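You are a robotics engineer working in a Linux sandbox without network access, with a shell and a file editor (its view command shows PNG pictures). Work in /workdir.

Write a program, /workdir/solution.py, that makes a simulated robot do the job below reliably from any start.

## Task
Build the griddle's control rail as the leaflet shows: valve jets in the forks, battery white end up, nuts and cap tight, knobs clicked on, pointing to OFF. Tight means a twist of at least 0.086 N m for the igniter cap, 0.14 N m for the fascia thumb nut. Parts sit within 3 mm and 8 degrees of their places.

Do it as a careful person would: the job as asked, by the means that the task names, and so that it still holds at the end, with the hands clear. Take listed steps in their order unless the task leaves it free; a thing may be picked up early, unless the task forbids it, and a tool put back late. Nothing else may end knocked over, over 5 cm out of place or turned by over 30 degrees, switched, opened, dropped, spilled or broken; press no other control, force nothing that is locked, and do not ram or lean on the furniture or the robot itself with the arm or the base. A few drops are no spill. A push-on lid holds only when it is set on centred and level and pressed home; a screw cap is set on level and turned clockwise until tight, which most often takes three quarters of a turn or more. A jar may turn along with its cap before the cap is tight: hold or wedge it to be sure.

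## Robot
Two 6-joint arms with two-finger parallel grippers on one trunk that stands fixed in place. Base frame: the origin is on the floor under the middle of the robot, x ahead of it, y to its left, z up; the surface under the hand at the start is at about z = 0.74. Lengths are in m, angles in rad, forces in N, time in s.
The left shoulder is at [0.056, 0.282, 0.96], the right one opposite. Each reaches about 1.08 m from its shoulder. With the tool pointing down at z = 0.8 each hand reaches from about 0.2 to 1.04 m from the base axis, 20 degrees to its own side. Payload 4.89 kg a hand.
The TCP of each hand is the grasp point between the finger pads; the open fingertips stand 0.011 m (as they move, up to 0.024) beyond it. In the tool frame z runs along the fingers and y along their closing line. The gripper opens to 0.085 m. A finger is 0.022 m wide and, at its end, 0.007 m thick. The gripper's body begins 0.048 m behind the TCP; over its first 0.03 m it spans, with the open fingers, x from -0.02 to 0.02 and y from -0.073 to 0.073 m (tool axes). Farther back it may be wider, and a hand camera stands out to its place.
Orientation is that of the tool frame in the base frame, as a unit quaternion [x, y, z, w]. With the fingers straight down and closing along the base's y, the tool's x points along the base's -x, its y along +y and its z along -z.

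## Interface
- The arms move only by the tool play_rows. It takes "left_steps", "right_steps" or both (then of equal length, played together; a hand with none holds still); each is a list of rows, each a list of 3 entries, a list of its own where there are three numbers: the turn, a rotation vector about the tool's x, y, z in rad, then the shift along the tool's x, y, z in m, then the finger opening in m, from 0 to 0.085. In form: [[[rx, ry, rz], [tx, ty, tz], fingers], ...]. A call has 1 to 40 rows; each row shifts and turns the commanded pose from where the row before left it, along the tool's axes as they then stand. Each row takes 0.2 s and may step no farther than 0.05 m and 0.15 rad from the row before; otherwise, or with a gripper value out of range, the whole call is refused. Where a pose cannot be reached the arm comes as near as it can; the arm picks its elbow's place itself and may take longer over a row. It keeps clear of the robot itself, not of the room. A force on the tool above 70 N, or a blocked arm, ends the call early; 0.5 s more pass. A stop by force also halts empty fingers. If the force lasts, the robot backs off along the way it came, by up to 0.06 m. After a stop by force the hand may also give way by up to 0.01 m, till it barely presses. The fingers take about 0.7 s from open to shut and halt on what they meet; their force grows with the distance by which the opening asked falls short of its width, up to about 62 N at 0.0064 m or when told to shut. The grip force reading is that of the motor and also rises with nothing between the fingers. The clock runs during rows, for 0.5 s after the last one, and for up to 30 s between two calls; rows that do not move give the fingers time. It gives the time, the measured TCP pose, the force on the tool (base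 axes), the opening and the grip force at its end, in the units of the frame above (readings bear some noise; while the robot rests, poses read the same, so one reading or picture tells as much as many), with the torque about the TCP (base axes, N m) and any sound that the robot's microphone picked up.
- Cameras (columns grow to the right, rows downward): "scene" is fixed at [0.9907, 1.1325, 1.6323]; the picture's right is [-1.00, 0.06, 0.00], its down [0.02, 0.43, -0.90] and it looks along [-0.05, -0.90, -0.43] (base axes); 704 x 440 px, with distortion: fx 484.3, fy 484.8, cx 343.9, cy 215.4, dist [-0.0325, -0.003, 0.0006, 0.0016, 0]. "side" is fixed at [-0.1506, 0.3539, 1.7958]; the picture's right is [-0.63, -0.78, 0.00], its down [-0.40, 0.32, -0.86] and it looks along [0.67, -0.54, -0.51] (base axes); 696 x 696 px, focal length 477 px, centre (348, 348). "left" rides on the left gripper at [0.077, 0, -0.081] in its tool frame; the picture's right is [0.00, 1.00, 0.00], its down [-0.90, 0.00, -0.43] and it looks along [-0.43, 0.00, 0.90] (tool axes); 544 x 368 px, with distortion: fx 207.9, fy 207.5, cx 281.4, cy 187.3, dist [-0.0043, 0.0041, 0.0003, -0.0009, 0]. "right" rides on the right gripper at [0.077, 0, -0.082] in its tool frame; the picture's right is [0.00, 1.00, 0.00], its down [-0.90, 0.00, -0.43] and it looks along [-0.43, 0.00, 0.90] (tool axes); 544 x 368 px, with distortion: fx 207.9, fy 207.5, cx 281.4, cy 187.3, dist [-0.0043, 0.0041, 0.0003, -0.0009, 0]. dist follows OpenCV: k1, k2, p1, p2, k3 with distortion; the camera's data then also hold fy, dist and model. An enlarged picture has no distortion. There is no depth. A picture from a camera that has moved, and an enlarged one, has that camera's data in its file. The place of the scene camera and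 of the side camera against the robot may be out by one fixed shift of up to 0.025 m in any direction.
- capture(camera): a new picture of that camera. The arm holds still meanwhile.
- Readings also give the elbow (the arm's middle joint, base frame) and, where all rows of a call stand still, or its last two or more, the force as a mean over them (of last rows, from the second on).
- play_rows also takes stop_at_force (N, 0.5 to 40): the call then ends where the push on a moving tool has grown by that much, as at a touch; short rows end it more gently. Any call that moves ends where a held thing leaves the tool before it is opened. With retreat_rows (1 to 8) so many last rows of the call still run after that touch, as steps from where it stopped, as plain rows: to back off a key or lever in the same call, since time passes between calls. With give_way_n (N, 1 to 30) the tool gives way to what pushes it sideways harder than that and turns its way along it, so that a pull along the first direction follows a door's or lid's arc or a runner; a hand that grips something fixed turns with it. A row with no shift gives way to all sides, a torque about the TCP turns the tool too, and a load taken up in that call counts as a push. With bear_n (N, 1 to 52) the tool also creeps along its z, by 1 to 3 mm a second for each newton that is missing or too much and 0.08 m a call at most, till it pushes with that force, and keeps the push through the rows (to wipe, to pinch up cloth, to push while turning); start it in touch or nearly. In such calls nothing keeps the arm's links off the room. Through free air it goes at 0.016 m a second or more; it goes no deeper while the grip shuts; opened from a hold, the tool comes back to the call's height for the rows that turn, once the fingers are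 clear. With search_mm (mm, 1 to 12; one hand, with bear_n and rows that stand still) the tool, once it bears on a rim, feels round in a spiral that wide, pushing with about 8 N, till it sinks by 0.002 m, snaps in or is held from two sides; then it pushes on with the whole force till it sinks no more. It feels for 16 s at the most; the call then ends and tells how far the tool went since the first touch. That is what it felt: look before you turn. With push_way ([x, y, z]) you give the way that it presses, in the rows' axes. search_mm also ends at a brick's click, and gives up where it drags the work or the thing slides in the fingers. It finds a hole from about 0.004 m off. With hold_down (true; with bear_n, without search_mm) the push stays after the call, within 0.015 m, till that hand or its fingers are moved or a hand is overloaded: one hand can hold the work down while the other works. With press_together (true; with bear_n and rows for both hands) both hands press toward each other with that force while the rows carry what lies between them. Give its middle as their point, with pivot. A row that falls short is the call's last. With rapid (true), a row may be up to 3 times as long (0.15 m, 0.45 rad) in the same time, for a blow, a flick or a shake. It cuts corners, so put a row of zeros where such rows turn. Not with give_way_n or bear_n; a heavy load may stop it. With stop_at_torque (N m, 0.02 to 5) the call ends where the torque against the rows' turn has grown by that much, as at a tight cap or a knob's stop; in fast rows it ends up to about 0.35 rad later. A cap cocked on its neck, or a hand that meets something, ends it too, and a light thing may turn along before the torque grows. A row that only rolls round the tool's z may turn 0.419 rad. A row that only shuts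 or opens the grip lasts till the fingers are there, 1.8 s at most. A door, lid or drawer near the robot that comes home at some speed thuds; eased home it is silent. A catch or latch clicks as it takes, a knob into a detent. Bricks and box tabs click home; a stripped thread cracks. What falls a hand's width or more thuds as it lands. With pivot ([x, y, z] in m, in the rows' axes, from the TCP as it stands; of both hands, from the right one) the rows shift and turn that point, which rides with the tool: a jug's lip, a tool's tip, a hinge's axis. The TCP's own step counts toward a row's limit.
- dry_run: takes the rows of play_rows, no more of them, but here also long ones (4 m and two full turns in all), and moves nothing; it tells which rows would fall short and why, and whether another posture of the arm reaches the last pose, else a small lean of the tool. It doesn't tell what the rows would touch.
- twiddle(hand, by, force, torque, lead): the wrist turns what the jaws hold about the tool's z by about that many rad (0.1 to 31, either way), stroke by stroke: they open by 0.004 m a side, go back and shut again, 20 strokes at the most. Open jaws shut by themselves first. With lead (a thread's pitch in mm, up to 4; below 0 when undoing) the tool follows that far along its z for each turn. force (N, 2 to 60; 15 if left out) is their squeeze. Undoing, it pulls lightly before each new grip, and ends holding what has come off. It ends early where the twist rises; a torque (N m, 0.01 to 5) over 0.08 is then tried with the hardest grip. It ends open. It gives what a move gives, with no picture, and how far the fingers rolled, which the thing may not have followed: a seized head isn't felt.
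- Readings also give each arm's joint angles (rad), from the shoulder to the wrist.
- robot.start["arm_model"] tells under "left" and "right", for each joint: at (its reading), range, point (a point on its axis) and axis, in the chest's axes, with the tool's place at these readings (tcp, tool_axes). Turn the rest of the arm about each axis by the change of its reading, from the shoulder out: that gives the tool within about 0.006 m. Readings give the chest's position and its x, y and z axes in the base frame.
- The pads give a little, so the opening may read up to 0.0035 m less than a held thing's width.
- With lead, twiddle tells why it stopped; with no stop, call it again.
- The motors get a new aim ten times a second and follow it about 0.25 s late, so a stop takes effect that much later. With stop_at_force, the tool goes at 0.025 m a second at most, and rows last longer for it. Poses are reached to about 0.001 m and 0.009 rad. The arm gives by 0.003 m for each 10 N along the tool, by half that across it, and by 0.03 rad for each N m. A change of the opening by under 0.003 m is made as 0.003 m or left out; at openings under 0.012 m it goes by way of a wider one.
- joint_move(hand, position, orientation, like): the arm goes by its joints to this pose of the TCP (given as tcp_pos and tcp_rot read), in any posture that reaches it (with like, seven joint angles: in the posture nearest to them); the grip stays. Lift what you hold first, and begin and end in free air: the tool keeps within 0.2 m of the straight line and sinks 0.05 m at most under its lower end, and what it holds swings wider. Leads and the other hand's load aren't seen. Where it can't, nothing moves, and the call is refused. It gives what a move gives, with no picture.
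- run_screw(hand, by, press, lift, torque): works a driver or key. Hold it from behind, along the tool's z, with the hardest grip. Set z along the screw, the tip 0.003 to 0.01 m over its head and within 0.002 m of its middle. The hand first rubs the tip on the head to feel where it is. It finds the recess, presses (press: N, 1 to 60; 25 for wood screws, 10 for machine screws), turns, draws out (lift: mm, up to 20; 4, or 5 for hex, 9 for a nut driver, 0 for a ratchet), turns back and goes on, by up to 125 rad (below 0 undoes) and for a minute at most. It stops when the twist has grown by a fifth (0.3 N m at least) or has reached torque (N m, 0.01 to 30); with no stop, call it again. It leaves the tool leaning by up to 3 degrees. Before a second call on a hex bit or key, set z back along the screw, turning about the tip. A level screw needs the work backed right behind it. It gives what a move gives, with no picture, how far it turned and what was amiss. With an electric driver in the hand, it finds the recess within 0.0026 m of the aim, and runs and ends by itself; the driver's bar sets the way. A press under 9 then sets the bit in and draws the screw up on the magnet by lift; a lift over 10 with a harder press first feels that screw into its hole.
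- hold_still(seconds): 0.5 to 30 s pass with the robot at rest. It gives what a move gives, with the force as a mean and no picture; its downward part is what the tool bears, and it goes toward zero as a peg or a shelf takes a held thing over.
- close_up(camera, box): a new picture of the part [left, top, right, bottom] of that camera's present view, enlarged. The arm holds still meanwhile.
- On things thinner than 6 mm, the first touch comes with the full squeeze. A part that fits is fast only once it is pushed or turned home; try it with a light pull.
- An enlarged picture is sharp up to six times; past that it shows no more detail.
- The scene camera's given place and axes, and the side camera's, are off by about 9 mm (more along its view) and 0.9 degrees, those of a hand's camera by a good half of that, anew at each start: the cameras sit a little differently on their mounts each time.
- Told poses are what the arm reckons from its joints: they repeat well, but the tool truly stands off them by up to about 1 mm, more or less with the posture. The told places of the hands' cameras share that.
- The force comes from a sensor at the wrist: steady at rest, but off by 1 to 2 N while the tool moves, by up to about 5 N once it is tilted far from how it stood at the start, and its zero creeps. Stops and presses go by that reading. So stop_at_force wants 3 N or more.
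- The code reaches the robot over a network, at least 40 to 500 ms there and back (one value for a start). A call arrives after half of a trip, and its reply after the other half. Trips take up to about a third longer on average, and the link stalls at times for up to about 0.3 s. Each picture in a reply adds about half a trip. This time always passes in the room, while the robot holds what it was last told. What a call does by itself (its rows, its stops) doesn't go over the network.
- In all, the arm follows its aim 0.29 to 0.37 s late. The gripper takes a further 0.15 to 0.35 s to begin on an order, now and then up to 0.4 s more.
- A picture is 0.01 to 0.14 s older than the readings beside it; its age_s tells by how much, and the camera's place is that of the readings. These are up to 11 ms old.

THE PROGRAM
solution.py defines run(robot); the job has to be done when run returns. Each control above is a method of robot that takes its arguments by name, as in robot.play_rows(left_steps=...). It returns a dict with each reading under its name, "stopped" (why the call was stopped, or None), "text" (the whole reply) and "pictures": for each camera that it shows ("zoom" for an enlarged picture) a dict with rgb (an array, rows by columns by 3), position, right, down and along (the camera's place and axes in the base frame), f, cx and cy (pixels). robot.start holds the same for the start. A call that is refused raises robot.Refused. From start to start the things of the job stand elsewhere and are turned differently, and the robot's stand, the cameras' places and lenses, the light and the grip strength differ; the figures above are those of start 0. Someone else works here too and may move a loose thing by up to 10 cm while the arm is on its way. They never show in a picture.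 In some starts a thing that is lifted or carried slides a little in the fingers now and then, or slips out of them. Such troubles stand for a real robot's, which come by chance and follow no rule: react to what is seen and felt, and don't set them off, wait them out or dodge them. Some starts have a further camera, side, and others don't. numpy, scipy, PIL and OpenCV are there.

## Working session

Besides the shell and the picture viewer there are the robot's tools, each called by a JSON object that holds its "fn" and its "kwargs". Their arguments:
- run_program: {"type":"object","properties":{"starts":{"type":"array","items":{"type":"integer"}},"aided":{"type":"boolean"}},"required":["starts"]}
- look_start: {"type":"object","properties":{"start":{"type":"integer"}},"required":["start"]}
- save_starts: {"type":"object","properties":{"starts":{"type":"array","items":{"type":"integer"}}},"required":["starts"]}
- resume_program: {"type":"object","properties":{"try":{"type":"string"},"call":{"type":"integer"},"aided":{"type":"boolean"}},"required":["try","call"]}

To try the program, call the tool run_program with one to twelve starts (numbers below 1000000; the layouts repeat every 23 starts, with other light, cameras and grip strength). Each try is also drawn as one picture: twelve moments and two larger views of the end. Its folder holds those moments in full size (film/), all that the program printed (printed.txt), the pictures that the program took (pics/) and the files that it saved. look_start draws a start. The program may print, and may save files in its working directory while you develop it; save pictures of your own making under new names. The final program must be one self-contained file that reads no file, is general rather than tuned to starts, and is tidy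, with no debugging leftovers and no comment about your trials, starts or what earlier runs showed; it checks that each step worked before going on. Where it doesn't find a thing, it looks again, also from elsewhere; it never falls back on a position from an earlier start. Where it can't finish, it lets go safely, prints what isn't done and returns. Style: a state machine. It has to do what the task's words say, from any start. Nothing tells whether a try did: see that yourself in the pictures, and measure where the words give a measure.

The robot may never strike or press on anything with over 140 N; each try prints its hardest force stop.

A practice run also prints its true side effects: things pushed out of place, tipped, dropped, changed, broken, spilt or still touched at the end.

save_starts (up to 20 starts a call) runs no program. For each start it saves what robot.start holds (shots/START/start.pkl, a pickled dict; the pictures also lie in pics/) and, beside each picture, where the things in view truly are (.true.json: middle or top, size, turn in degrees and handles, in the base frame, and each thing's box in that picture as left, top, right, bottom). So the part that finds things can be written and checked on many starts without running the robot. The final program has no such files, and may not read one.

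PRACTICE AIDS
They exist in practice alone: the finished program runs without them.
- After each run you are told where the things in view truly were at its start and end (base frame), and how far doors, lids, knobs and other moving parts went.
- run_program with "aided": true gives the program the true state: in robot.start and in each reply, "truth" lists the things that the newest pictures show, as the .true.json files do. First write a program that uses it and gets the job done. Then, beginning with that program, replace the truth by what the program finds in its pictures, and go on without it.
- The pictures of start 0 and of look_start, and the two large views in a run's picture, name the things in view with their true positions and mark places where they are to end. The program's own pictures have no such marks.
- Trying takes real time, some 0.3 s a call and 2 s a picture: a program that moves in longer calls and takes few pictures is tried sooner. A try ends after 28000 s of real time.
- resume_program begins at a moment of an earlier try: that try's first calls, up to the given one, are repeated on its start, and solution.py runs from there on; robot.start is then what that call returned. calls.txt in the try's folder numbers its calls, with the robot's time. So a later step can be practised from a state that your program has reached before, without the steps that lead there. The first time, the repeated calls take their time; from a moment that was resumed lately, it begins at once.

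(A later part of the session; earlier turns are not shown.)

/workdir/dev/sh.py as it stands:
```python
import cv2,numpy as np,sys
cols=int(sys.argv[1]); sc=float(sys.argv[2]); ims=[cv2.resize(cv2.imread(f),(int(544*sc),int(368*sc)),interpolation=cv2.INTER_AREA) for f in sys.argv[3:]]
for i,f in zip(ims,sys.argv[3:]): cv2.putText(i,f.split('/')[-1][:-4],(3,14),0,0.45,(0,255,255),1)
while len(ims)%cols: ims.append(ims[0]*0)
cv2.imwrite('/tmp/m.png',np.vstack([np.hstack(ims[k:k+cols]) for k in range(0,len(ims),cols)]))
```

View /workdir/runs/023_start19/film.png

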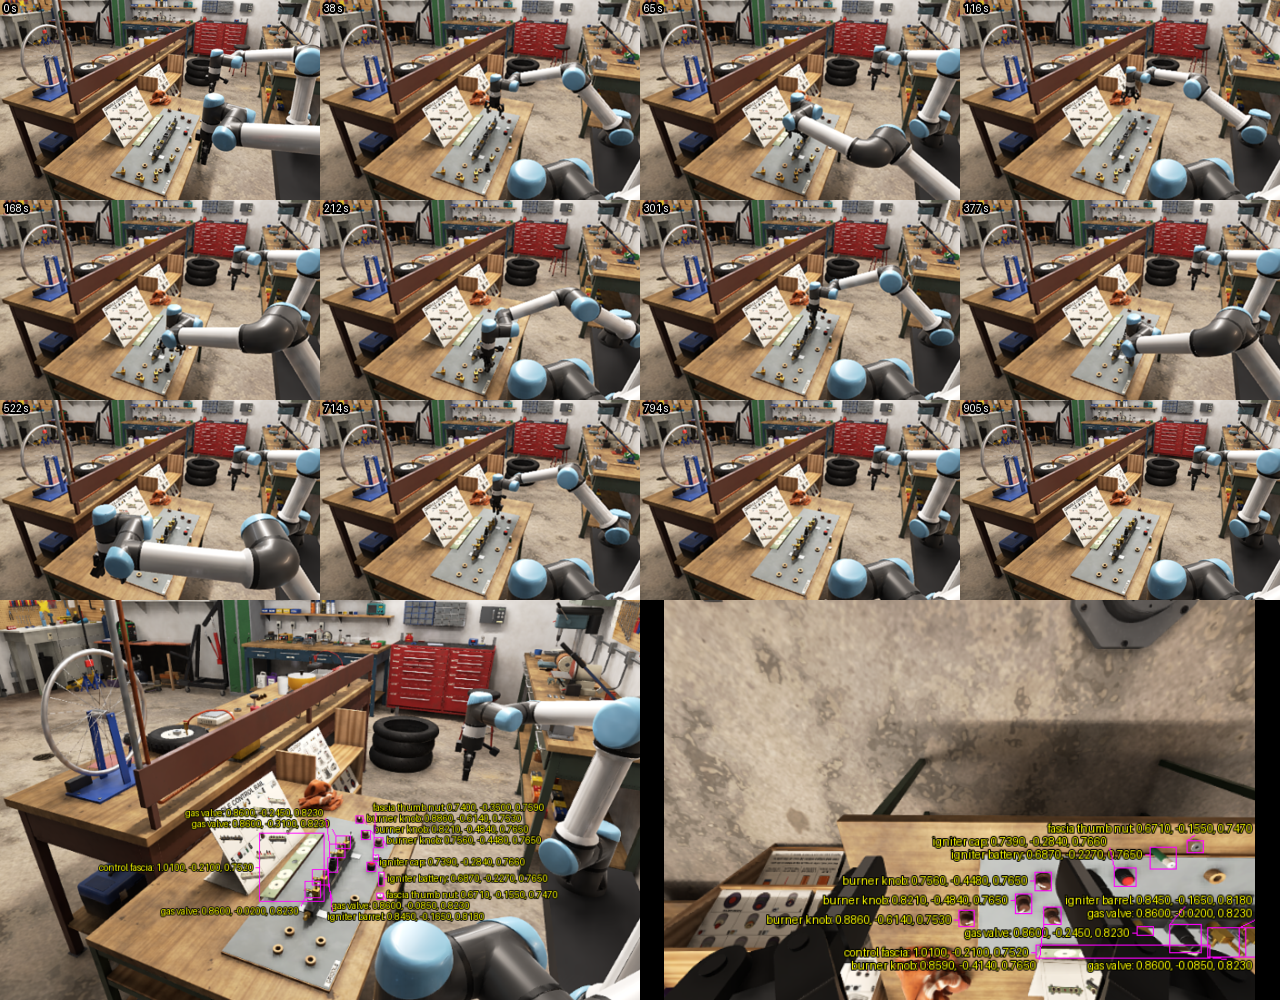

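```bash
cd /workdir && cat dev/src/90_job.py && grep -n -i -E "fascia|haul|setback|state" runs/023_start19/log.txt | cut -c1-260 | tail -60
```

```text
# --------------------------------------------------------------------------
# The job
# --------------------------------------------------------------------------

MOST_SETBACKS, MOST_ATTEMPTS, MOST_MOVES = 7, 3, 8


class Job:
    """The state machine. Each state is a method that returns the next one; a setback leads to recover."""

    def __init__(self, robot):
        self.robot, self.crew = robot, Crew(robot)
        self.move = self.seat = None
        self.setbacks = self.attempts = self.moves = 0  # since a part was last fitted

    def run(self):
        state = self.look_round
        while state is not None:
            trace("STATE", state.__name__)  #dev
            try:
                state = state()
            except (Setback, self.robot.Refused) as setback:
                print(f"{state.__name__}: {setback}")
                trace("SETBACK", setback)  #dev
                self.setbacks += 1
                state = self.recover if self.setbacks <= MOST_SETBACKS else self.give_up

    def undone(self):
        bench = self.crew.bench
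        return [kind for kind in KINDS.values() if bench is None or bench.open_seats(kind)]

    def look_round(self):
        crew, views = self.crew, self.crew.survey()
        if crew.bench is None:
            crew.find_bench(views)
        else:
            find_assembly(crew.bench, views)
        crew.take_stock(views, thorough=self.setbacks > 1)
        for p in crew.bench.loose: trace("HAVE", describe(p))  #dev
        truth_of(self.robot, "")  #dev
        return self.choose

    def choose(self):
        if not self.undone():
            return self.finish
        self.moves, self.attempts = self.moves + 1, 0
        if self.moves > MOST_MOVES + self.setbacks:
            raise Setback("moving parts about leads nowhere")
        self.move = plan_step(self.crew, self.undone()[0])
        trace("MOVE", describe(self.move.part), isinstance(self.move, Move) and (self.move.arm.hand, self.move.final, self.move.margin), self.move.target[:3, 3])  #dev
        return self.haul if isinstance(self.move, Haul) else self.pick

    def haul(self):
        carry_out(self.crew, self.move)
        return self.choose

    def pick(self):
        move = self.move
        if move.part.kind.name == "fascia":
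            before = self.crew.bench.rail
            check_assembly(self.crew)
            move.target = self.crew.bench.rail @ inverse(before) @ move.target
        pick_up(self.crew, move)
        return self.line_up if move.final else self.set_down

    def set_down(self):
        put_down(self.crew, self.move.arm, self.move.target)
        return self.choose

    def line_up(self):
        self.seat = present(self.crew, self.move)
        return self.fasten

    def fasten(self):
        arm, kind = self.move.arm, self.move.part.kind
        if SEATINGS[kind.name](arm, self.seat):
            return self.release
        self.attempts += 1
        if self.attempts == MOST_ATTEMPTS:
            raise Setback(f"the {kind.name} does not go into its place")
        arm.go(shifted(aligned(arm, self.seat), (kind.entry + HOVER) * Z), step=0.006)
        return self.line_up

    def release(self):
        let_go(self.move.arm, MARGINS[1])
        self.crew.bench.fitted.append(Part(self.move.part.kind, self.move.target))
        return self.verify

    def verify(self):
        bench = self.crew.bench
        truth_of(self.robot, self.move.part.kind.name, "rail")  #dev
        if not check_fitted(self.crew, self.move.arm, bench.fitted[-1]):
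            raise Setback(f"the {bench.fitted.pop().kind.name} is not seen in its place")
        trace("DONE", self.move.part.kind.name)  #dev
        save_state(self.crew, f"state{len(bench.fitted)}.pk")  #dev
        self.setbacks = self.moves = 0
        return self.choose

    def recover(self):
        """Lifts the hands, puts back what they still hold, and looks round anew."""
        self.free_hands()
        return self.look_round

    def free_hands(self):
        reply = self.robot.hold_still(seconds=0.5)
        for arm in self.crew.arms:
            arm.resync(reply)
            if arm.held:
                held, arm.held = arm.held, None
                arm.set_fingers(0)
                arm.held = held if arm.width > EMPTY_WIDTH else None
            if arm.held:
                home = self.move.part.frame @ self.move.grip.tool
                if np.linalg.norm((arm.tool - home)[:2, 3]) > 0.015:
                    lift(arm)
                    self.crew.travel(arm, shifted(home, 0.05 * Z))
                leave(arm)
            lift(arm)

    def finish(self):
        for arm in self.crew.arms:
            self.crew.park(arm)
        print("The control rail is built.")

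    def give_up(self):
        arms = self.crew.arms
        for step in (self.free_hands, *(functools.partial(action, arm) for action in (leave, self.crew.park) for arm in arms)):
            try:
                step()
            except (Setback, self.robot.Refused) as setback:
                print(f"give_up: {setback}")
        print("Not done: " + ", ".join(kind.name for kind in self.undone()))


def run(robot):
    robot = Logged(robot)  #dev
    Job(robot).run()
518:[309] truth [('gas valve', [0.86, -0.085, 0.823], -90.0, 0, [0.792, 0.854]), ('gas valve', [0.86, -0.02, 0.823], -90.0, 0, [0.792, 0.854]), ('gas valve', [0.86, -0.31, 0.823], -90.0, 0, [0.792, 0.854]), ('gas valve', [0.86, -0.245, 0.823], -90.0, 0, [0.792
519:[309] STATE choose
521:[309] STATE pick
531:[316] STATE set_down
540:[323] STATE choose
542:[323] STATE pick
552:[330] STATE set_down
561:[337] STATE choose
563:[337] STATE pick
573:[344] STATE set_down
582:[351] STATE choose
584:[351] STATE pick
594:[358] STATE set_down
603:[365] STATE choose
605:[365] STATE pick
615:[372] STATE set_down
624:[379] STATE choose
626:[379] STATE pick
636:[386] STATE set_down
645:[393] STATE choose
646:[393] SETBACK moving parts about leads nowhere
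647:[393] STATE recover
650:[395] STATE look_round
671:[407] still there fascia [1011.6 -207.5  749.2] yaw -0.5 tilt 10.2 s 0.80 0.4101
673:[407] fascia matches [0.38, 0.24, 0.18]
682:[407] HAVE fascia [1010.4 -208.   750.3] yaw -0.5 tilt 10.3 s 0.82
683:[407] truth [('gas valve', [0.86, -0.085, 0.823], -90.0, 0, [0.792, 0.854]), ('gas valve', [0.86, -0.02, 0.823], -90.0, 0, [0.792, 0.854]), ('gas valve', [0.86, -0.31, 0.823], -90.0, 0, [0.792, 0.854]), ('gas valve', [0.86, -0.245, 0.823], -90.0, 0, [0.792
684:[407] STATE choose
685:[407] SETBACK moving parts about leads nowhere
686:[407] STATE recover
688:[408] STATE look_round
710:[420] still there fascia [1010.4 -208.   750.3] yaw -0.5 tilt 10.3 s 0.82 0.4814
719:[420] HAVE fascia [1010.4 -208.   750.3] yaw -0.5 tilt 10.3 s 0.82
720:[420] truth [('gas valve', [0.86, -0.085, 0.823], -90.0, 0, [0.792, 0.854]), ('gas valve', [0.86, -0.02, 0.823], -90.0, 0, [0.792, 0.854]), ('gas valve', [0.86, -0.31, 0.823], -90.0, 0, [0.792, 0.854]), ('gas valve', [0.86, -0.245, 0.823], -90.0, 0, [0.792
721:[420] STATE choose
722:[420] SETBACK moving parts about leads nowhere
723:[420] STATE recover
725:[421] STATE look_round
747:[433] still there fascia [1010.4 -208.   750.3] yaw -0.5 tilt 10.3 s 0.82 0.3963
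748:[433] fascia matches [0.37, 0.23, 0.17]
757:[433] HAVE fascia [1011.2 -207.5  749.3] yaw -0.4 tilt 10.5 s 0.81
758:[433] truth [('gas valve', [0.86, -0.085, 0.823], -90.0, 0, [0.792, 0.854]), ('gas valve', [0.86, -0.02, 0.823], -90.0, 0, [0.792, 0.854]), ('gas valve', [0.86, -0.31, 0.823], -90.0, 0, [0.792, 0.854]), ('gas valve', [0.86, -0.245, 0.823], -90.0, 0, [0.792
759:[433] STATE choose
760:[433] SETBACK moving parts about leads nowhere
761:[433] STATE recover
763:[434] STATE look_round
785:[446] still there fascia [1011.2 -207.5  749.3] yaw -0.4 tilt 10.5 s 0.81 0.4364
786:[446] fascia matches [0.39, 0.24, 0.18]
795:[446] HAVE fascia [1010.3 -208.   750.5] yaw -0.6 tilt 10.0 s 0.82
796:[446] truth [('gas valve', [0.86, -0.085, 0.823], -90.0, 0, [0.792, 0.854]), ('gas valve', [0.86, -0.02, 0.823], -90.0, 0, [0.792, 0.854]), ('gas valve', [0.86, -0.31, 0.823], -90.0, 0, [0.792, 0.854]), ('gas valve', [0.86, -0.245, 0.823], -90.0, 0, [0.792
797:[446] STATE choose
798:[446] SETBACK moving parts about leads nowhere
799:[446] STATE recover
801:[447] STATE look_round
823:[459] still there fascia [1010.3 -208.   750.5] yaw -0.6 tilt 10.0 s 0.82 0.4852
832:[459] HAVE fascia [1010.3 -208.   750.5] yaw -0.6 tilt 10.0 s 0.82
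833:[459] truth [('gas valve', [0.86, -0.085, 0.823], -90.0, 0, [0.792, 0.854]), ('gas valve', [0.86, -0.02, 0.823], -90.0, 0, [0.792, 0.854]), ('gas valve', [0.86, -0.31, 0.823], -90.0, 0, [0.792, 0.854]), ('gas valve', [0.86, -0.245, 0.823], -90.0, 0, [0.792
834:[459] STATE choose
835:[459] SETBACK moving parts about leads nowhere
836:[459] STATE give_up
```

```bash
cd /workdir && cat dev/exp/devlog.py dev/lib.py dev/lg.sh; ls runs/023_start19 | head -100 | tr '\n' ' '
```

```text
# ---- dev only ----
import pickle, re, time as _time, os as _os
np.set_printoptions(precision=4, suppress=True, linewidth=200)
_log=open('log.txt','w',buffering=1); _n=[0]
def trace(*a): print(f'[{_n[0]}]',*[round(float(x),4) if isinstance(x,(float,np.floating)) else x for x in a],file=_log)
def tw(a,b): return np.r_[np.degrees(turn_between(a,b)),1000*(b[:3,3]-a[:3,3])].round(2)
def describe(p):
    if p is None: return 'none'
    return f"{p.kind.name} {np.round(p.centre*1000,1)} yaw {np.degrees(np.arctan2(p.frame[1,0],p.frame[0,0])):.1f} tilt {np.degrees(p.tilt):.1f} s {p.score:.2f}"
class Logged:
    def __init__(s,r): s.r=r; s.start=r.start; s.Refused=r.Refused; s.truth=r.start.get('truth'); pickle.dump({**r.start,'pictures':{h:{**r.start['pictures'][h],'rgb':np.zeros(r.start['pictures'][h]['rgb'].shape[:2]+(0,))} for h in HANDS if h in r.start.get('pictures',{})}},open('start.pk','wb'))
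    def __getattr__(s,name):
        f=getattr(s.r,name)
        def g(**k):
            _n[0]+=1; r=f(**k)
            if 'truth' in r: s.truth=r['truth']
            h=k.get('hand') or k.get('camera') or ('left' if 'left_steps' in k else 'right')
            o={a:b for a,b in k.items() if not a.endswith('_steps') and a not in('hand','camera','push_way')}
            if name in('close_up','capture'): trace('   *',name,h,f"t={r.get('time')}"); return r
            loud=name!='play_rows' or o or r['stopped']
            txt=' | '.join(l for l in r['text'].splitlines() if l and not l.startswith(('left_','right_','time','chest','truth','left joints allow','right joints allow')))
            trace('   >' if loud else '   .',name if name!='play_rows' else len(k.get(h+'_steps',[])),h[0],o or '',np.round(np.array(r[h+'_tcp_pos'])*1000,1),'F',np.round(r[h+'_ft_force'],1),'M',np.round(r[h+'_moment'],2),'w',r[h+'_opening'],re.sub(r'head pan, tilt: \[[^]]*\]|; the commanded pose[^|]*','',txt)[:500])
            return r
        return g
def save_state(crew,name='state.pk',**more):
    b=crew.bench
    pickle.dump(dict(board=b.board,rail=b.rail,span=b.table_span,loose=[(p.kind.name,p.frame) for p in b.loose],fitted=[(p.kind.name,p.frame) for p in b.fitted],
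        cams=[(a.camera.mount,a.camera.correction,a.camera.gains,a.camera.focal,a.camera.middle,a.camera.size) for a in crew.arms],kin=[a.kinematics.__dict__ for a in crew.arms],call=_n[0],**more),open(name,'wb'))
    trace('SAVED',name)
def load_state(robot,path):
    s=pickle.load(open(path,'rb')); crew=Crew.__new__(Crew); crew.arms=[]; crew.surveys=1
    rep=robot.hold_still(seconds=0.5)
    for h,c,k in zip(HANDS,s['cams'],s['kin']):
        a=Arm.__new__(Arm); a.robot,a.hand,a.reply=robot,h,rep; a.kinematics=Kinematics.__new__(Kinematics); a.kinematics.__dict__=k
        a.aim,a.doubt,a.opening,a.side,a.held=a.tool,1.0,min(a.width,WIDE_OPEN),(1 if h=='left' else -1),None; a.heard=''
        a.camera=Camera.__new__(Camera); a.camera.mount,a.camera.correction,a.camera.gains,a.camera.focal,a.camera.middle,a.camera.size=c; crew.arms.append(a)
    b=crew.bench=Bench.__new__(Bench); b.board,b.rail,b.table_span=s.get('board',s['rail']),s['rail'],s['span']
    b.shunned=[]; b.loose=[Part(KINDS[n],f) for n,f in s['loose']]; b.fitted=[Part(KINDS[n],f) for n,f in s['fitted']]
    _n[0]=s['call']+1
    return crew,s
def snap(name,view,items):
    im=view.rgb.copy()
    for k,(shape,frame) in enumerate(items):
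        e=Edges.of(shape,frame,view,items[:k]+items[k+1:]).seek(0.7*MM)
        for p,s in zip(e.pixels,e.support()): cv2.circle(im,tuple(np.round(p*16).astype(int)),14,(0,255,0) if s>0.5 else (255,0,255),-1,cv2.LINE_AA,4)
    cv2.imwrite(f'{name}_{_n[0]}.jpg',im[...,::-1])
def truth_of(robot,*names):
    trace('truth',[(t['name'],t['centre'],t.get('yaw'),t.get('tilt'),t.get('foot_top_z')) for t in robot.truth or [] if any(n in t['name'] for n in names)])
def hh(arm,seat): return round(1000*height_over(arm,seat),2), (1000*((arm.tool@arm.held.frame)[:2,3]-seat[:2,3])).round(2), np.degrees(turn_between(seat,arm.tool@arm.held.frame)).round(2)

def keep(name,view,**k):
    c=view.camera
    pickle.dump(dict(png=cv2.imencode('.png',view.rgb)[1],told=view.told,focal=view.focal,middle=view.middle,opening=view.opening,cam=(c.mount,c.correction,c.gains,c.focal,c.middle,c.size),**k),open(f'{name}_{_n[0]}.pk','wb'))
"""dev helpers: loads the sources into this namespace"""
import glob as _g, pickle, time, sys
for _f in sorted(_g.glob('/workdir/dev/src/*.py')):
    exec(compile(open(_f).read(), _f, 'exec'))
np.set_printoptions(precision=4, suppress=True, linewidth=160)
def load(n):
    d=pickle.load(open(f'/workdir/data/{n}.pkl','rb')); s=d['start']
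    cams={h:Camera(s['pictures'][h],pose(Rotation.from_quat(s[h+'_tcp_rot']).as_matrix(),s[h+'_tcp_pos'])) for h in HANDS}
    for v in d['views']: v['view']=View(v['picture'],cams[v['hand']],v['opening'])
    d['cams']=cams
    return d
def tile(ims,cols,out='/tmp/m.png',scale=1.0,labels=None):
    ims=[cv2.resize(np.ascontiguousarray(i),None,fx=scale,fy=scale,interpolation=cv2.INTER_AREA if scale<1 else cv2.INTER_CUBIC) for i in ims]
    H=max(i.shape[0] for i in ims);W=max(i.shape[1] for i in ims)
    o=np.zeros(((len(ims)+cols-1)//cols*H,cols*W,3),np.uint8)
    for k,i in enumerate(ims):
        if labels: cv2.putText(i,str(labels[k]),(3,14),0,0.45,(255,255,0),1)
        o[k//cols*H:k//cols*H+i.shape[0],k%cols*W:k%cols*W+i.shape[1]]=i
    cv2.imwrite(out,o[:,:,::-1])
def overlay(view,items,zoom=1,others=()):
    im=cv2.resize(view.rgb,None,fx=zoom,fy=zoom,interpolation=cv2.INTER_CUBIC) if zoom!=1 else view.rgb.copy()
    for shape,frame in items:
        e=Edges.of(shape,frame,view,others).seek(0.7*MM)
        for p,s in zip((e.pixels+0.5)*zoom-0.5,e.support()):
            cv2.circle(im,tuple(np.round(p*16).astype(int)),16,(0,255,0) if s>0.5 else (255,0,255),-1,cv2.LINE_AA,4)
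    return im
def load_cal(n):
    d=load(n); q,cal=pickle.load(open('/workdir/data/cal.pk','rb'))
    for h in HANDS: d['cams'][h].correction=cal[n,h]
    return d
def hulls(view,shape,frame,im=None):
    im=view.rgb.copy() if im is None else im
    for s in shape.solids:
        p,z=view.project(carry(frame,s.corners))
        if z.min()>0.005: cv2.polylines(im,[cv2.convexHull(np.round(p).astype(np.int32))],True,(0,255,0),1)
    return im
def load2(n):
    d=load(n); cal=pickle.load(open('/workdir/data/cal2.pk','rb'))
    for h in HANDS: _,d['cams'][h].correction,d['cams'][h].gains=cal[n,h]
    d['rail']=pose(None,[*cal[n,'right'][0][:2,3],0.752]); return d
def tw(a,b): return np.r_[np.degrees(turn_between(a,b)),1000*(b[:3,3]-a[:3,3])].round(2)
def trace(*a): pass
def describe(p): return p and f"{p.kind.name} {np.round(p.centre*1000,1)} yaw {np.degrees(np.arctan2(p.frame[1,0],p.frame[0,0])):.1f} tilt {np.degrees(p.tilt):.1f} s {p.score:.2f}"
import json as _json
def snap(*a): pass
def run_views(run,state):
    """views of a run's zoom pictures (in order), with the calibration of a saved state"""
    s=pickle.load(open(state,'rb')); cams=[]
    for c in s['cams']:
        cam=Camera.__new__(Camera); cam.mount,cam.correction,cam.gains,cam.focal,cam.middle,cam.size=c; cams.append(cam)
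    return s,cams,sorted(_g.glob(f'/workdir/runs/{run}/pics/*_zoom.png'))
def view_of(path,cam,opening):
    j=_json.load(open(path[:-4]+'.json')); j['rgb']=cv2.imread(path)[...,::-1]; return View(j,cam,opening)
def run_pics(run,state='state1.pk'):
    """{call number: (path, camera)} of a run's zoom pictures, and the state"""
    s,cams,paths=run_views(run,f'/workdir/runs/{run}/{state}')
    log=[l for l in open(f'/workdir/runs/{run}/log.txt')]; out={}; k=0; w={'l':.085,'r':.085}
    import re
    for l in log:
        m=re.match(r'\[(\d+)\]    [.>] \S+ ([lr]) .* w ([\d.]+)',l)
        if m: w[m[2]]=float(m[3])
        m=re.match(r'\[(\d+)\]    \* close_up (\w+)',l)
        if m: out[int(m[1])]=(paths[k],cams[m[2]=='right'],w[m[2][0]]); k+=1
    return (lambda n: view_of(*out[n])),s
def keep(*a,**k): pass
def kept(path):
    d=pickle.load(open(path,'rb')); cam=Camera.__new__(Camera); cam.mount,cam.correction,cam.gains,cam.focal,cam.middle,cam.size=d['cam']; T=d['told']
    d['view']=View(dict(rgb=cv2.imdecode(d['png'],1),right=T[:3,0],down=T[:3,1],along=T[:3,2],position=T[:3,3],f=d['focal'],cx=d['middle'][0]+.5,cy=d['middle'][1]+.5),cam,d['opening']); return d
import re as _re, os as _os
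class Replay:
    """the zoom pictures of a run as views, by call number"""
    def __init__(s,run):
        s.dir=f'/workdir/runs/{run}'; n=int(run.split('start')[1])
        st=pickle.load(open(s.dir+'/start.pk' if _os.path.exists(s.dir+'/start.pk') else f'/workdir/shots/{n}/start.pkl','rb'))
        class R: start=st
        s.crew=Crew(R); s.cams={a.hand:a.camera for a in s.crew.arms}
        paths=sorted(_g.glob(s.dir+'/pics/*_zoom.png'),key=lambda p:int(_os.path.basename(p).split('_')[0])); s.shots={}; k=0; w={'l':.085,'r':.085}
        s.log=open(s.dir+'/log.txt').read().splitlines()
        for l in s.log:
            m=_re.match(r'\[(\d+)\]    [.>] \S+ ([lr]) .* w ([\d.]+)',l)
            if m: w[m[2]]=float(m[3])
            m=_re.match(r'\[(\d+)\]    \* close_up (\w+)',l)
            if m and k<len(paths): s.shots[int(m[1])]=(paths[k],s.cams[m[2]],w[m[2][0]]); k+=1
    def __call__(s,a,b=None): return view_of(*s.shots[a]) if b is None else [s(n) for n in s.shots if a<=n<=b]
    def state(s,name):
        d=pickle.load(open(f'{s.dir}/{name}.pk','rb'))
        for a,c in zip(s.crew.arms,d['cams']): a.camera.correction,a.camera.gains=c[1],c[2]
        b=s.crew.bench=Bench.__new__(Bench); b.board,b.rail,b.table_span=d['board'],d['rail'],d['span']
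        b.shunned=[]; b.loose=[Part(KINDS[n],f) for n,f in d['loose']]; b.fitted=[Part(KINDS[n],f) for n,f in d['fitted']]
        return b
def truth_of(*a): pass
NAMES={'gas valve':'valve','igniter barrel':'barrel','control fascia':'fascia','fascia thumb nut':'nut','igniter battery':'battery','igniter cap':'cap','burner knob':'knob'}
def first_survey(run):
    """calibrated first survey of a run: replay, bench, views, truth (cached)"""
    r=Replay(run); path=r.dir+'/cal.pk'; calls=list(r.shots); sv=[r(n) for n in calls[:5]]
    if not _os.path.exists(path):
        board=find_board(sv,TABLE_LEVEL)
        for c in r.cams.values(): balance(c,sv,board)
        board,rail=calibrate(board,board,sv,(16,12,9,6,4,3)); out=[]
        g=[r(n) for n in calls[5:19]]
        for h in ('right','left'): out.append(measure_camera(board,rail,[v for v in g+sv if v.camera is r.cams[h]]))
        rail=flattened(blend(out[0][1],out[1][1],0.5),(out[0][1][2,3]+out[1][1][2,3])/2)
        b=Bench(flattened(blend(out[0][0],out[1][0],0.5),rail[2,3]),rail,sv)
        pickle.dump(dict(board=b.board,rail=b.rail,span=b.table_span,loose=[],fitted=[],cams=[(0,r.cams[h].correction,r.cams[h].gains) for h in HANDS]),open(path,'wb'))
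    b=r.state('cal')
    T=eval(next(l for l in r.log if ' truth [' in l).split(' truth ')[1])
    return r,b,sv,[(NAMES[t[0]],np.array(t[1]),t[3]) for t in T if t[0] in NAMES]
#!/bin/bash
# lg.sh RUN FROM_REGEX [N] [WIDTH]: filtered log
awk -v p="$2" '$0~p{f=1} f' /workdir/runs/$1/log.txt | grep -v '^\[[0-9]*\]    [.*]' | grep -v 'STATE\|SAVED\|truth' | sed 's/; the commanded pose.*//; s/, .push_way.: \[[^]]*\]//; s/head pan, tilt: \[[^]]*\]//; s/the force on the tool changed by as much as was asked/touch/; s/array//g' | tr -s ' ' | cut -c1-${4:-330} | head -${3:-60}
after_114.jpg after_133.jpg after_152.jpg after_215.jpg after_233.jpg calls.txt film film.png hold_105.pk hold_124.pk hold_143.pk hold_162.pk hold_176.pk hold_190.pk hold_206.pk hold_224.pk hold_318.pk hold_332.pk hold_346.pk hold_360.pk hold_374.pk hold_388.pk log.txt pics present_105.jpg present_124.jpg present_143.jpg present_206.jpg present_224.jpg printed.txt refound_117.jpg refound_136.jpg refound_155.jpg refound_169.jpg refound_183.jpg refound_199.jpg refound_217.jpg refound_238.jpg refound_257.jpg refound_276.jpg refound_294.jpg refound_311.jpg refound_325.jpg refound_339.jpg refound_353.jpg refound_367.jpg refound_381.jpg refound_98.jpg solution.py start.pk state1.pk state2.pk state3.pk state4.pk state5.pk 
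```

```bash
cd /workdir && dev/lg.sh 023_start19 "SAVED state5" 80 240; grep -n "truth" runs/023_start19/log.txt | grep -o "('control fascia[^)]*)" | uniq; grep -E "MOVE" runs/023_start19/log.txt | head -12 | cut -c1-200
```

```text
[233] MOVE fascia [1011.1 -242.6 750.7] yaw -0.8 tilt 10.2 s 0.82 False [ 0.9322 -0.1226 0.7517]
[238] refound fascia [1010.7 -242.8 750.8] yaw -0.5 tilt 11.8 s 0.47 [-0.3252 -0.2528 0.0691]
[240] > 8 l {'stop_at_force': 6} [997.2 -13.6 781.2] F [-0.4 -0.5 0.8] M [ 0.09 -0.01 0.05] w 0.0 
[243] > 8 r {'stop_at_force': 6} [1003.3 -473.5 778.7] F [-0.1 0.6 0.5] M [-0.07 0.01 0. ] w 0.0 
[246] > 40 l {'bear_n': 18, 'press_together': True} [995.6 -57.4 791.8] F [-0.7 -0.6 0.2] M [ 0.09 -0.07 0.03] w 0.0 left hand out of reach, approached as far as the arm can: row 9 (row 9: joint 3 at its end (1 is at the shoulder); short by
[247] > 1 l {'bear_n': 18, 'press_together': True} [994.1 -59.2 791. ] F [-0.7 -0.7 0.6] M [ 0.11 -0.04 0.07] w 0.0 left hand out of reach, approached as far as the arm can: row 1 (row 1: joint 3 at its end (1 is at the shoulder); short by 
[249] MOVE fascia [ 932.2 -122.6 757.1] yaw -0.0 tilt 0.0 s 0.82 ('right', True, 0.004) [ 0.8449 -0.1637 0.8177]
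[255] track 0.71 [-0. -0. 0.05 0.08 0.02 0.13]
[257] refound fascia [ 932.4 -122.5 757.1] yaw 2.6 tilt 0.0 s 0.00 [ 0.1804 0.0914 -0.0016]
[257] SETBACK the fascia is not where it was
[258] > hold_still r {'seconds': 0.5} [ 932.8 -139.3 838.5] F [ 0.5 -0.4 -0.6] M [0.06 0.06 0. ] w 0.0691 
[271] track 0.74 [-0. 0. -0.01 0.01 -0.1 0.71]
[271] still there knob [ 755.8 -447.3 764.9] yaw -110.6 tilt 0.0 s 0.77 0.7769
[271] still there knob [ 820.5 -483. 765. ] yaw -32.4 tilt 0.0 s 0.80 0.7954
[271] still there knob [ 957.8 -545.9 764.9] yaw 122.8 tilt 0.0 s 0.80 0.7657
[271] still there knob [ 885.9 -611.7 752.9] yaw 106.2 tilt 0.0 s 0.81 0.7865
[271] still there battery [ 686.8 -225.9 765. ] yaw -0.3 tilt 0.0 s 0.87 0.8137
[271] still there nut [ 670.7 -153.9 746.2] yaw 5.0 tilt 0.0 s 0.81 0.7506
[271] still there cap [ 739. -282.8 765.7] yaw -2.9 tilt 0.0 s 0.86 0.8076
[271] still there nut [ 739.7 -349. 758.4] yaw 4.3 tilt 0.0 s 0.65 0.7137
[271] fascia matches [0.4]
[271] HAVE knob [ 755.8 -447.3 764.9] yaw -110.6 tilt 0.0 s 0.77
[271] HAVE knob [ 820.5 -483. 765. ] yaw -32.4 tilt 0.0 s 0.80
[271] HAVE knob [ 957.8 -545.9 764.9] yaw 122.8 tilt 0.0 s 0.80
[271] HAVE knob [ 885.9 -611.7 752.9] yaw 106.2 tilt 0.0 s 0.81
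[271] HAVE battery [ 686.8 -225.9 765. ] yaw -0.3 tilt 0.0 s 0.87
[271] HAVE nut [ 670.7 -153.9 746.2] yaw 5.0 tilt 0.0 s 0.81
[271] HAVE cap [ 739. -282.8 765.7] yaw -2.9 tilt 0.0 s 0.86
[271] HAVE nut [ 739.7 -349. 758.4] yaw 4.3 tilt 0.0 s 0.65
[271] HAVE fascia [1009.6 -211.2 751.6] yaw -0.4 tilt 10.5 s 0.83
[271] MOVE fascia [1009.6 -211.2 751.6] yaw -0.4 tilt 10.5 s 0.83 False [ 0.9625 -0.2425 0.7517]
[276] refound fascia [1010.2 -211.1 751.5] yaw -0.4 tilt 11.7 s 0.49 [ 0.573 0.1686 -0.0601]
[278] > 8 l {'stop_at_force': 6} [1002.5 19. 783.7] F [-0.4 -0.4 0.9] M [ 0.09 -0.01 0.05] w 0.0 
[281] > 8 r {'stop_at_force': 6} [1003.2 -441.2 779.5] F [0.5 0.5 0.7] M [-0.06 0.09 0.01] w 0.0 
[284] > 24 l {'bear_n': 18, 'press_together': True} [1002.8 10.6 781.8] F [-0.7 12.1 3.3] M [ 0.37 -0.05 0.05] w 0.0 left hand out of reach, approached as far as the arm can: row 2 (row 2: joint 3 at its end (1 is at the shoulder); short by
[286] MOVE fascia [ 962.5 -242.5 757.1] yaw 0.0 tilt 0.0 s 0.83 ('right', True, 0.004) [ 0.845 -0.1637 0.8177]
[292] track 0.71 [-0. -0. 0.05 -0.07 -0.06 0.03]
[294] refound fascia [ 960. -242.5 757.1] yaw -2.5 tilt 0.0 s -0.35 [-2.4721 0.0584 0.0097]
[294] SETBACK the fascia is not where it was
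[295] > hold_still r {'seconds': 0.5} [ 962.1 -259.2 837.5] F [-0.3 -0.4 -0.6] M [ 0.07 -0.06 -0.01] w 0.0689 
[309] track 0.74 [-0. 0. -0.06 0.34 0.65 -0.05]
[309] still there knob [ 755.8 -447.3 764.9] yaw -110.6 tilt 0.0 s 0.77 0.7334
[309] still there knob [ 820.5 -483. 765. ] yaw -32.4 tilt 0.0 s 0.80 0.7892
[309] still there knob [ 957.8 -545.9 764.9] yaw 122.8 tilt 0.0 s 0.80 0.7228
[309] still there knob [ 885.9 -611.7 752.9] yaw 106.2 tilt 0.0 s 0.81 0.7531
[309] still there battery [ 686.8 -225.9 765. ] yaw -0.3 tilt 0.0 s 0.87 0.8015
[309] still there nut [ 670.7 -153.9 746.2] yaw 5.0 tilt 0.0 s 0.81 0.7259
[309] still there cap [ 739. -282.8 765.7] yaw -2.9 tilt 0.0 s 0.86 0.7882
[309] still there nut [ 739.7 -349. 758.4] yaw 4.3 tilt 0.0 s 0.65 0.6328
[309] fascia matches [0.37, 0.24, 0.18]
[309] HAVE knob [ 755.8 -447.3 764.9] yaw -110.6 tilt 0.0 s 0.77
[309] HAVE knob [ 820.5 -483. 765. ] yaw -32.4 tilt 0.0 s 0.80
[309] HAVE knob [ 957.8 -545.9 764.9] yaw 122.8 tilt 0.0 s 0.80
[309] HAVE knob [ 885.9 -611.7 752.9] yaw 106.2 tilt 0.0 s 0.81
[309] HAVE battery [ 686.8 -225.9 765. ] yaw -0.3 tilt 0.0 s 0.87
[309] HAVE nut [ 670.7 -153.9 746.2] yaw 5.0 tilt 0.0 s 0.81
[309] HAVE cap [ 739. -282.8 765.7] yaw -2.9 tilt 0.0 s 0.86
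[309] HAVE nut [ 739.7 -349. 758.4] yaw 4.3 tilt 0.0 s 0.65
[309] HAVE fascia [1011.6 -207.5 749.2] yaw -0.5 tilt 10.2 s 0.80
[309] MOVE knob [ 957.8 -545.9 764.9] yaw 122.8 tilt 0.0 s 0.80 ('right', False, 0.004) [ 0.8581 -0.4135 0.7517]
[311] refound knob [ 957.6 -545.9 764.9] yaw 123.0 tilt 0.0 s 0.78 [-0.2162 -0.0314 -0.0079]
[313] > 12 r {'stop_at_force': 5} [ 957.8 -545.4 784.8] F [ 0.5 0.1 -0.2] M [-0.04 0.06 0.03] w 0.0348 
[315] shut 0.024 0.024
[318] hold 0.82 0.83 0.82 [-0.03 0. -0.03 0.27 0.77 1.05] [0.63 0.76 0.61]
[320] > 4 r {'stop_at_force': 4} [ 859.1 -412.8 790.6] F [0.4 0.5 0.1] M [-0.08 0.04 0.02] w 0.024 
[321] > 11 r {'stop_at_force': 3} [ 859. -413.1 785.2] F [0.5 0.1 0.4] M [-0.01 0.05 0.02] w 0.024 stopped in row 9 (right hand): touch
[323] MOVE knob [ 858.4 -412.6 764.6] yaw 60.0 tilt 0.0 s 0.00 ('right', False, 0.004) [ 0.8581 -0.4135 0.7517]
[325] refound knob [ 859.1 -412.5 764.7] yaw 60.9 tilt 0.0 s 0.78 [0.7065 0.1732 0.1023]
[327] > 12 r {'stop_at_force': 5} [ 858.6 -413.3 784.9] F [0.7 0.3 0.3] M [-0.05 0.09 0.03] w 0.0356 
[329] shut 0.024 0.024
[332] hold 0.84 0.84 0.84 [ 0.1 0.06 0.46 -0.12 0.79 0.77] [0.25 0.79 0.31]
[334] > 5 r {'stop_at_force': 4} [ 858.9 -414.3 790.2] F [ 0.7 0.5 -0.4] M [-0.08 0.09 0.01] w 0.024 
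[335] > 11 r {'stop_at_force': 3} [ 858.4 -413.5 785. ] F [0.6 0.2 0.3] M [-0.02 0.06 0. ] w 0.024 stopped in row 9 (right hand): touch
[337] MOVE knob [ 857.9 -412.7 764.6] yaw 59.6 tilt 0.0 s 0.00 ('right', False, 0.004) [ 0.8581 -0.4135 0.7517]
[339] refound knob [ 858.7 -412.6 764.7] yaw 59.7 tilt 0.0 s 0.76 [0.758 0.0509 0.087 ]
[341] > 12 r {'stop_at_force': 5} [ 858.3 -413.4 784.4] F [0.7 0.9 0.2] M [-0.12 0.09 0.03] w 0.0356 
[343] shut 0.024 0.024
[346] hold 0.84 0.84 0.84 [0.15 0.05 0.49 0.09 0.81 0.08] [0.09 0.81 0.08]
[348] > 5 r {'stop_at_force': 4} [ 858.8 -414.2 789.3] F [ 0.6 0.3 -0.5] M [-0.04 0.09 0.02] w 0.024 
[349] > 10 r {'stop_at_force': 3} [ 858.7 -414. 784.6] F [0.9 0.5 0.3] M [-0.06 0.13 0.02] w 0.024 stopped in row 8 (right hand): touch
('control fascia', [1.011, -0.244, 0.752], -90.0, 12, [0.74, 0.763])
('control fascia', [1.01, -0.213, 0.752], -90.0, 12, [0.74, 0.763])
('control fascia', [1.01, -0.21, 0.752], -90.0, 12, [0.74, 0.763])
[95] MOVE barrel [740.   94.9 778.1] yaw -13.9 tilt 0.0 s 0.85 ('right', True, 0.004) [ 0.8449 -0.1638  0.7907]
[114] MOVE valve [774.2 174.5 782.7] yaw 125.4 tilt 0.0 s 0.85 ('left', True, 0.004) [ 0.8451 -0.019   0.7917]
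[133] MOVE valve [738.    2.8 782.3] yaw -105.5 tilt 0.0 s 0.85 ('right', True, 0.004) [ 0.8452 -0.3085  0.7917]
[152] MOVE valve [851.8 228.9 782.3] yaw 7.3 tilt 0.0 s 0.82 ('left', False, 0.004) [0.7298 0.0494 0.7517]
[167] MOVE valve [971.7 227.5 782.5] yaw 24.0 tilt 0.0 s 0.81 ('left', False, 0.004) [0.7449 0.0018 0.7517]
[181] MOVE valve [745.3  49.5 782.4] yaw -0.1 tilt 0.0 s 0.00 ('left', False, 0.004) [ 0.7553 -0.1506  0.7517]
[195] MOVE valve [744.6 -13.6 782.4] yaw -90.0 tilt 0.0 s 0.00 ('right', True, 0.004) [ 0.8451 -0.2435  0.7917]
[215] MOVE valve [ 771.1 -150.2  782.4] yaw -0.1 tilt 0.0 s 0.00 ('right', True, 0.004) [ 0.845  -0.0834  0.7917]
[233] MOVE fascia [1011.1 -242.6  750.7] yaw -0.8 tilt 10.2 s 0.82 False [ 0.9322 -0.1226  0.7517]
[249] MOVE fascia [ 932.2 -122.6  757.1] yaw -0.0 tilt 0.0 s 0.82 ('right', True, 0.004) [ 0.8449 -0.1637  0.8177]
[271] MOVE fascia [1009.6 -211.2  751.6] yaw -0.4 tilt 10.5 s 0.83 False [ 0.9625 -0.2425  0.7517]
[286] MOVE fascia [ 962.5 -242.5  757.1] yaw 0.0 tilt 0.0 s 0.83 ('right', True, 0.004) [ 0.845  -0.1637  0.8177]
```

```bash
cd /workdir && python3 dev/sh.py 2 0.8 runs/023_start19/refound_238.jpg runs/023_start19/refound_257.jpg runs/023_start19/refound_276.jpg runs/023_start19/refound_294.jpg
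```

```text
(no output)
```

View /tmp/m.png

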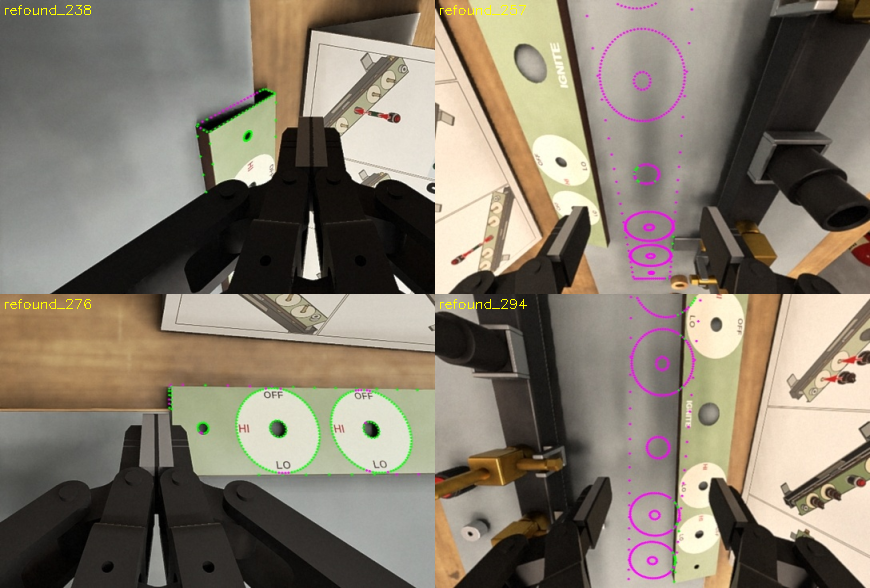

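```bash
cd /workdir && sed -n '/^\[238\]/,/^\[250\]/p' runs/023_start19/log.txt | cut -c1-700; sed -n '/^\[276\]/,/^\[287\]/p' runs/023_start19/log.txt | cut -c1-700; grep -n "^24[4-9]\|^28[3-6]" runs/023_start19/calls.txt | cut -c1-300
```

```text
[238]    * close_up right t=None
[238] refound fascia [1010.7 -242.8  750.8] yaw -0.5 tilt 11.8 s 0.47 [-0.3252 -0.2528  0.0691]
[239]    . 2 l  [996.7 -14.1 818.9] F [-0.4 -0.5  0.8] M [0.1  0.03 0.04] w 0.0 
[240]    > 8 l {'stop_at_force': 6} [997.2 -13.6 781.2] F [-0.4 -0.5  0.8] M [ 0.09 -0.01  0.05] w 0.0 
[241]    . 2 l  [996.3 -14.  778.9] F [-0.6 -0.2  0.9] M [ 0.06 -0.01  0.03] w 0.0 
[242]    . 2 r  [1003.7 -473.5  817.2] F [-0.1  0.6  0.2] M [-0.08 -0.01  0.  ] w 0.0 
[243]    > 8 r {'stop_at_force': 6} [1003.3 -473.5  778.7] F [-0.1  0.6  0.5] M [-0.07  0.01  0.  ] w 0.0 
[244]    . 2 r  [1004.2 -473.   777.9] F [0.1 0.7 0.3] M [-0.1   0.01  0.01] w 0.0 
[245]    . 2 l  [996.3 -20.4 779.1] F [-0.9 -0.1  0.6] M [ 0.05 -0.07  0.  ] w 0.0 
[246]    > 40 l {'bear_n': 18, 'press_together': True} [995.6 -57.4 791.8] F [-0.7 -0.6  0.2] M [ 0.09 -0.07  0.03] w 0.0 left hand out of reach, approached as far as the arm can: row 9 (row 9: joint 3 at its end (1 is at the shoulder); short by 0.0 m and 0.0 rad)
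[247]    > 1 l {'bear_n': 18, 'press_together': True} [994.1 -59.2 791. ] F [-0.7 -0.7  0.6] M [ 0.11 -0.04  0.07] w 0.0 left hand out of reach, approached as far as the arm can: row 1 (row 1: joint 3 at its end (1 is at the shoulder); short by 0.002 m and 0.0 rad)
[248]    . 4 l  [995.7 -48.8 790.5] F [-0.5 -0.7  0.2] M [ 0.15 -0.09  0.06] w 0.0 
[249]    . 3 l  [995.2 -47.7 850.4] F [-0.6 -0.3  0.8] M [ 0.07 -0.02  0.01] w 0.0 
[249] STATE choose
[249] MOVE fascia [ 932.2 -122.6  757.1] yaw -0.0 tilt 0.0 s 0.82 ('right', True, 0.004) [ 0.8449 -0.1637  0.8177]
[249] STATE pick
[250]    . 22 l  [ 478.1  597.6 1047.8] F [ 0.7 -0.4  0.1] M [ 0.05  0.1  -0.01] w 0.0 
[276]    * close_up right t=None
[276] refound fascia [1010.2 -211.1  751.5] yaw -0.4 tilt 11.7 s 0.49 [ 0.573   0.1686 -0.0601]
[277]    . 2 l  [1003.2   19.8  821.7] F [-0.5 -0.5  0.3] M [ 0.1  -0.05  0.03] w 0.0 
[278]    > 8 l {'stop_at_force': 6} [1002.5   19.   783.7] F [-0.4 -0.4  0.9] M [ 0.09 -0.01  0.05] w 0.0 
[279]    . 2 l  [1002.6   18.9  781.3] F [-0.2 -0.3  0.9] M [0.07 0.04 0.04] w 0.0 
[280]    . 2 r  [1002.4 -441.5  817.8] F [0.1 0.3 0.1] M [-0.03  0.02  0.01] w 0.0 
[281]    > 8 r {'stop_at_force': 6} [1003.2 -441.2  779.5] F [0.5 0.5 0.7] M [-0.06  0.09  0.01] w 0.0 
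[282]    . 2 r  [1003.  -441.2  777.7] F [0.5 0.4 0.4] M [-0.04  0.08  0.01] w 0.0 
[283]    . 2 l  [1002.5   13.2  781.5] F [-0.4 -0.2  0.2] M [ 0.04 -0.05 -0.01] w 0.0 
[284]    > 24 l {'bear_n': 18, 'press_together': True} [1002.8   10.6  781.8] F [-0.7 12.1  3.3] M [ 0.37 -0.05  0.05] w 0.0 left hand out of reach, approached as far as the arm can: row 2 (row 2: joint 3 at its end (1 is at the shoulder); short by 0.0 m and 0.0 rad)
[285]    . 4 l  [1002.    15.6  781.3] F [-0.2 -0.4  0.2] M [ 0.07 -0.02  0.04] w 0.0 
[286]    . 3 l  [1002.6   15.5  841.1] F [-0.5 -0.3  0.1] M [ 0.04 -0.08  0.03] w 0.0 
[286] STATE choose
[286] MOVE fascia [ 962.5 -242.5  757.1] yaw 0.0 tilt 0.0 s 0.83 ('right', True, 0.004) [ 0.845  -0.1637  0.8177]
[286] STATE pick
[287]    . 26 l  [ 479.   599.  1053.1] F [ 0.6 -0.4  0.4] M [ 0.07  0.09 -0.01] w 0.0 
244:244 486.1 s play_rows
245:245 487.3 s play_rows
246:246 489.9 s play_rows
247:247 490.9 s play_rows
248:248 492.6 s play_rows
249:249 494.0 s play_rows
283:283 565.3 s play_rows
284:284 566.5 s play_rows
285:285 568.1 s play_rows
286:286 569.5 s play_rows
```

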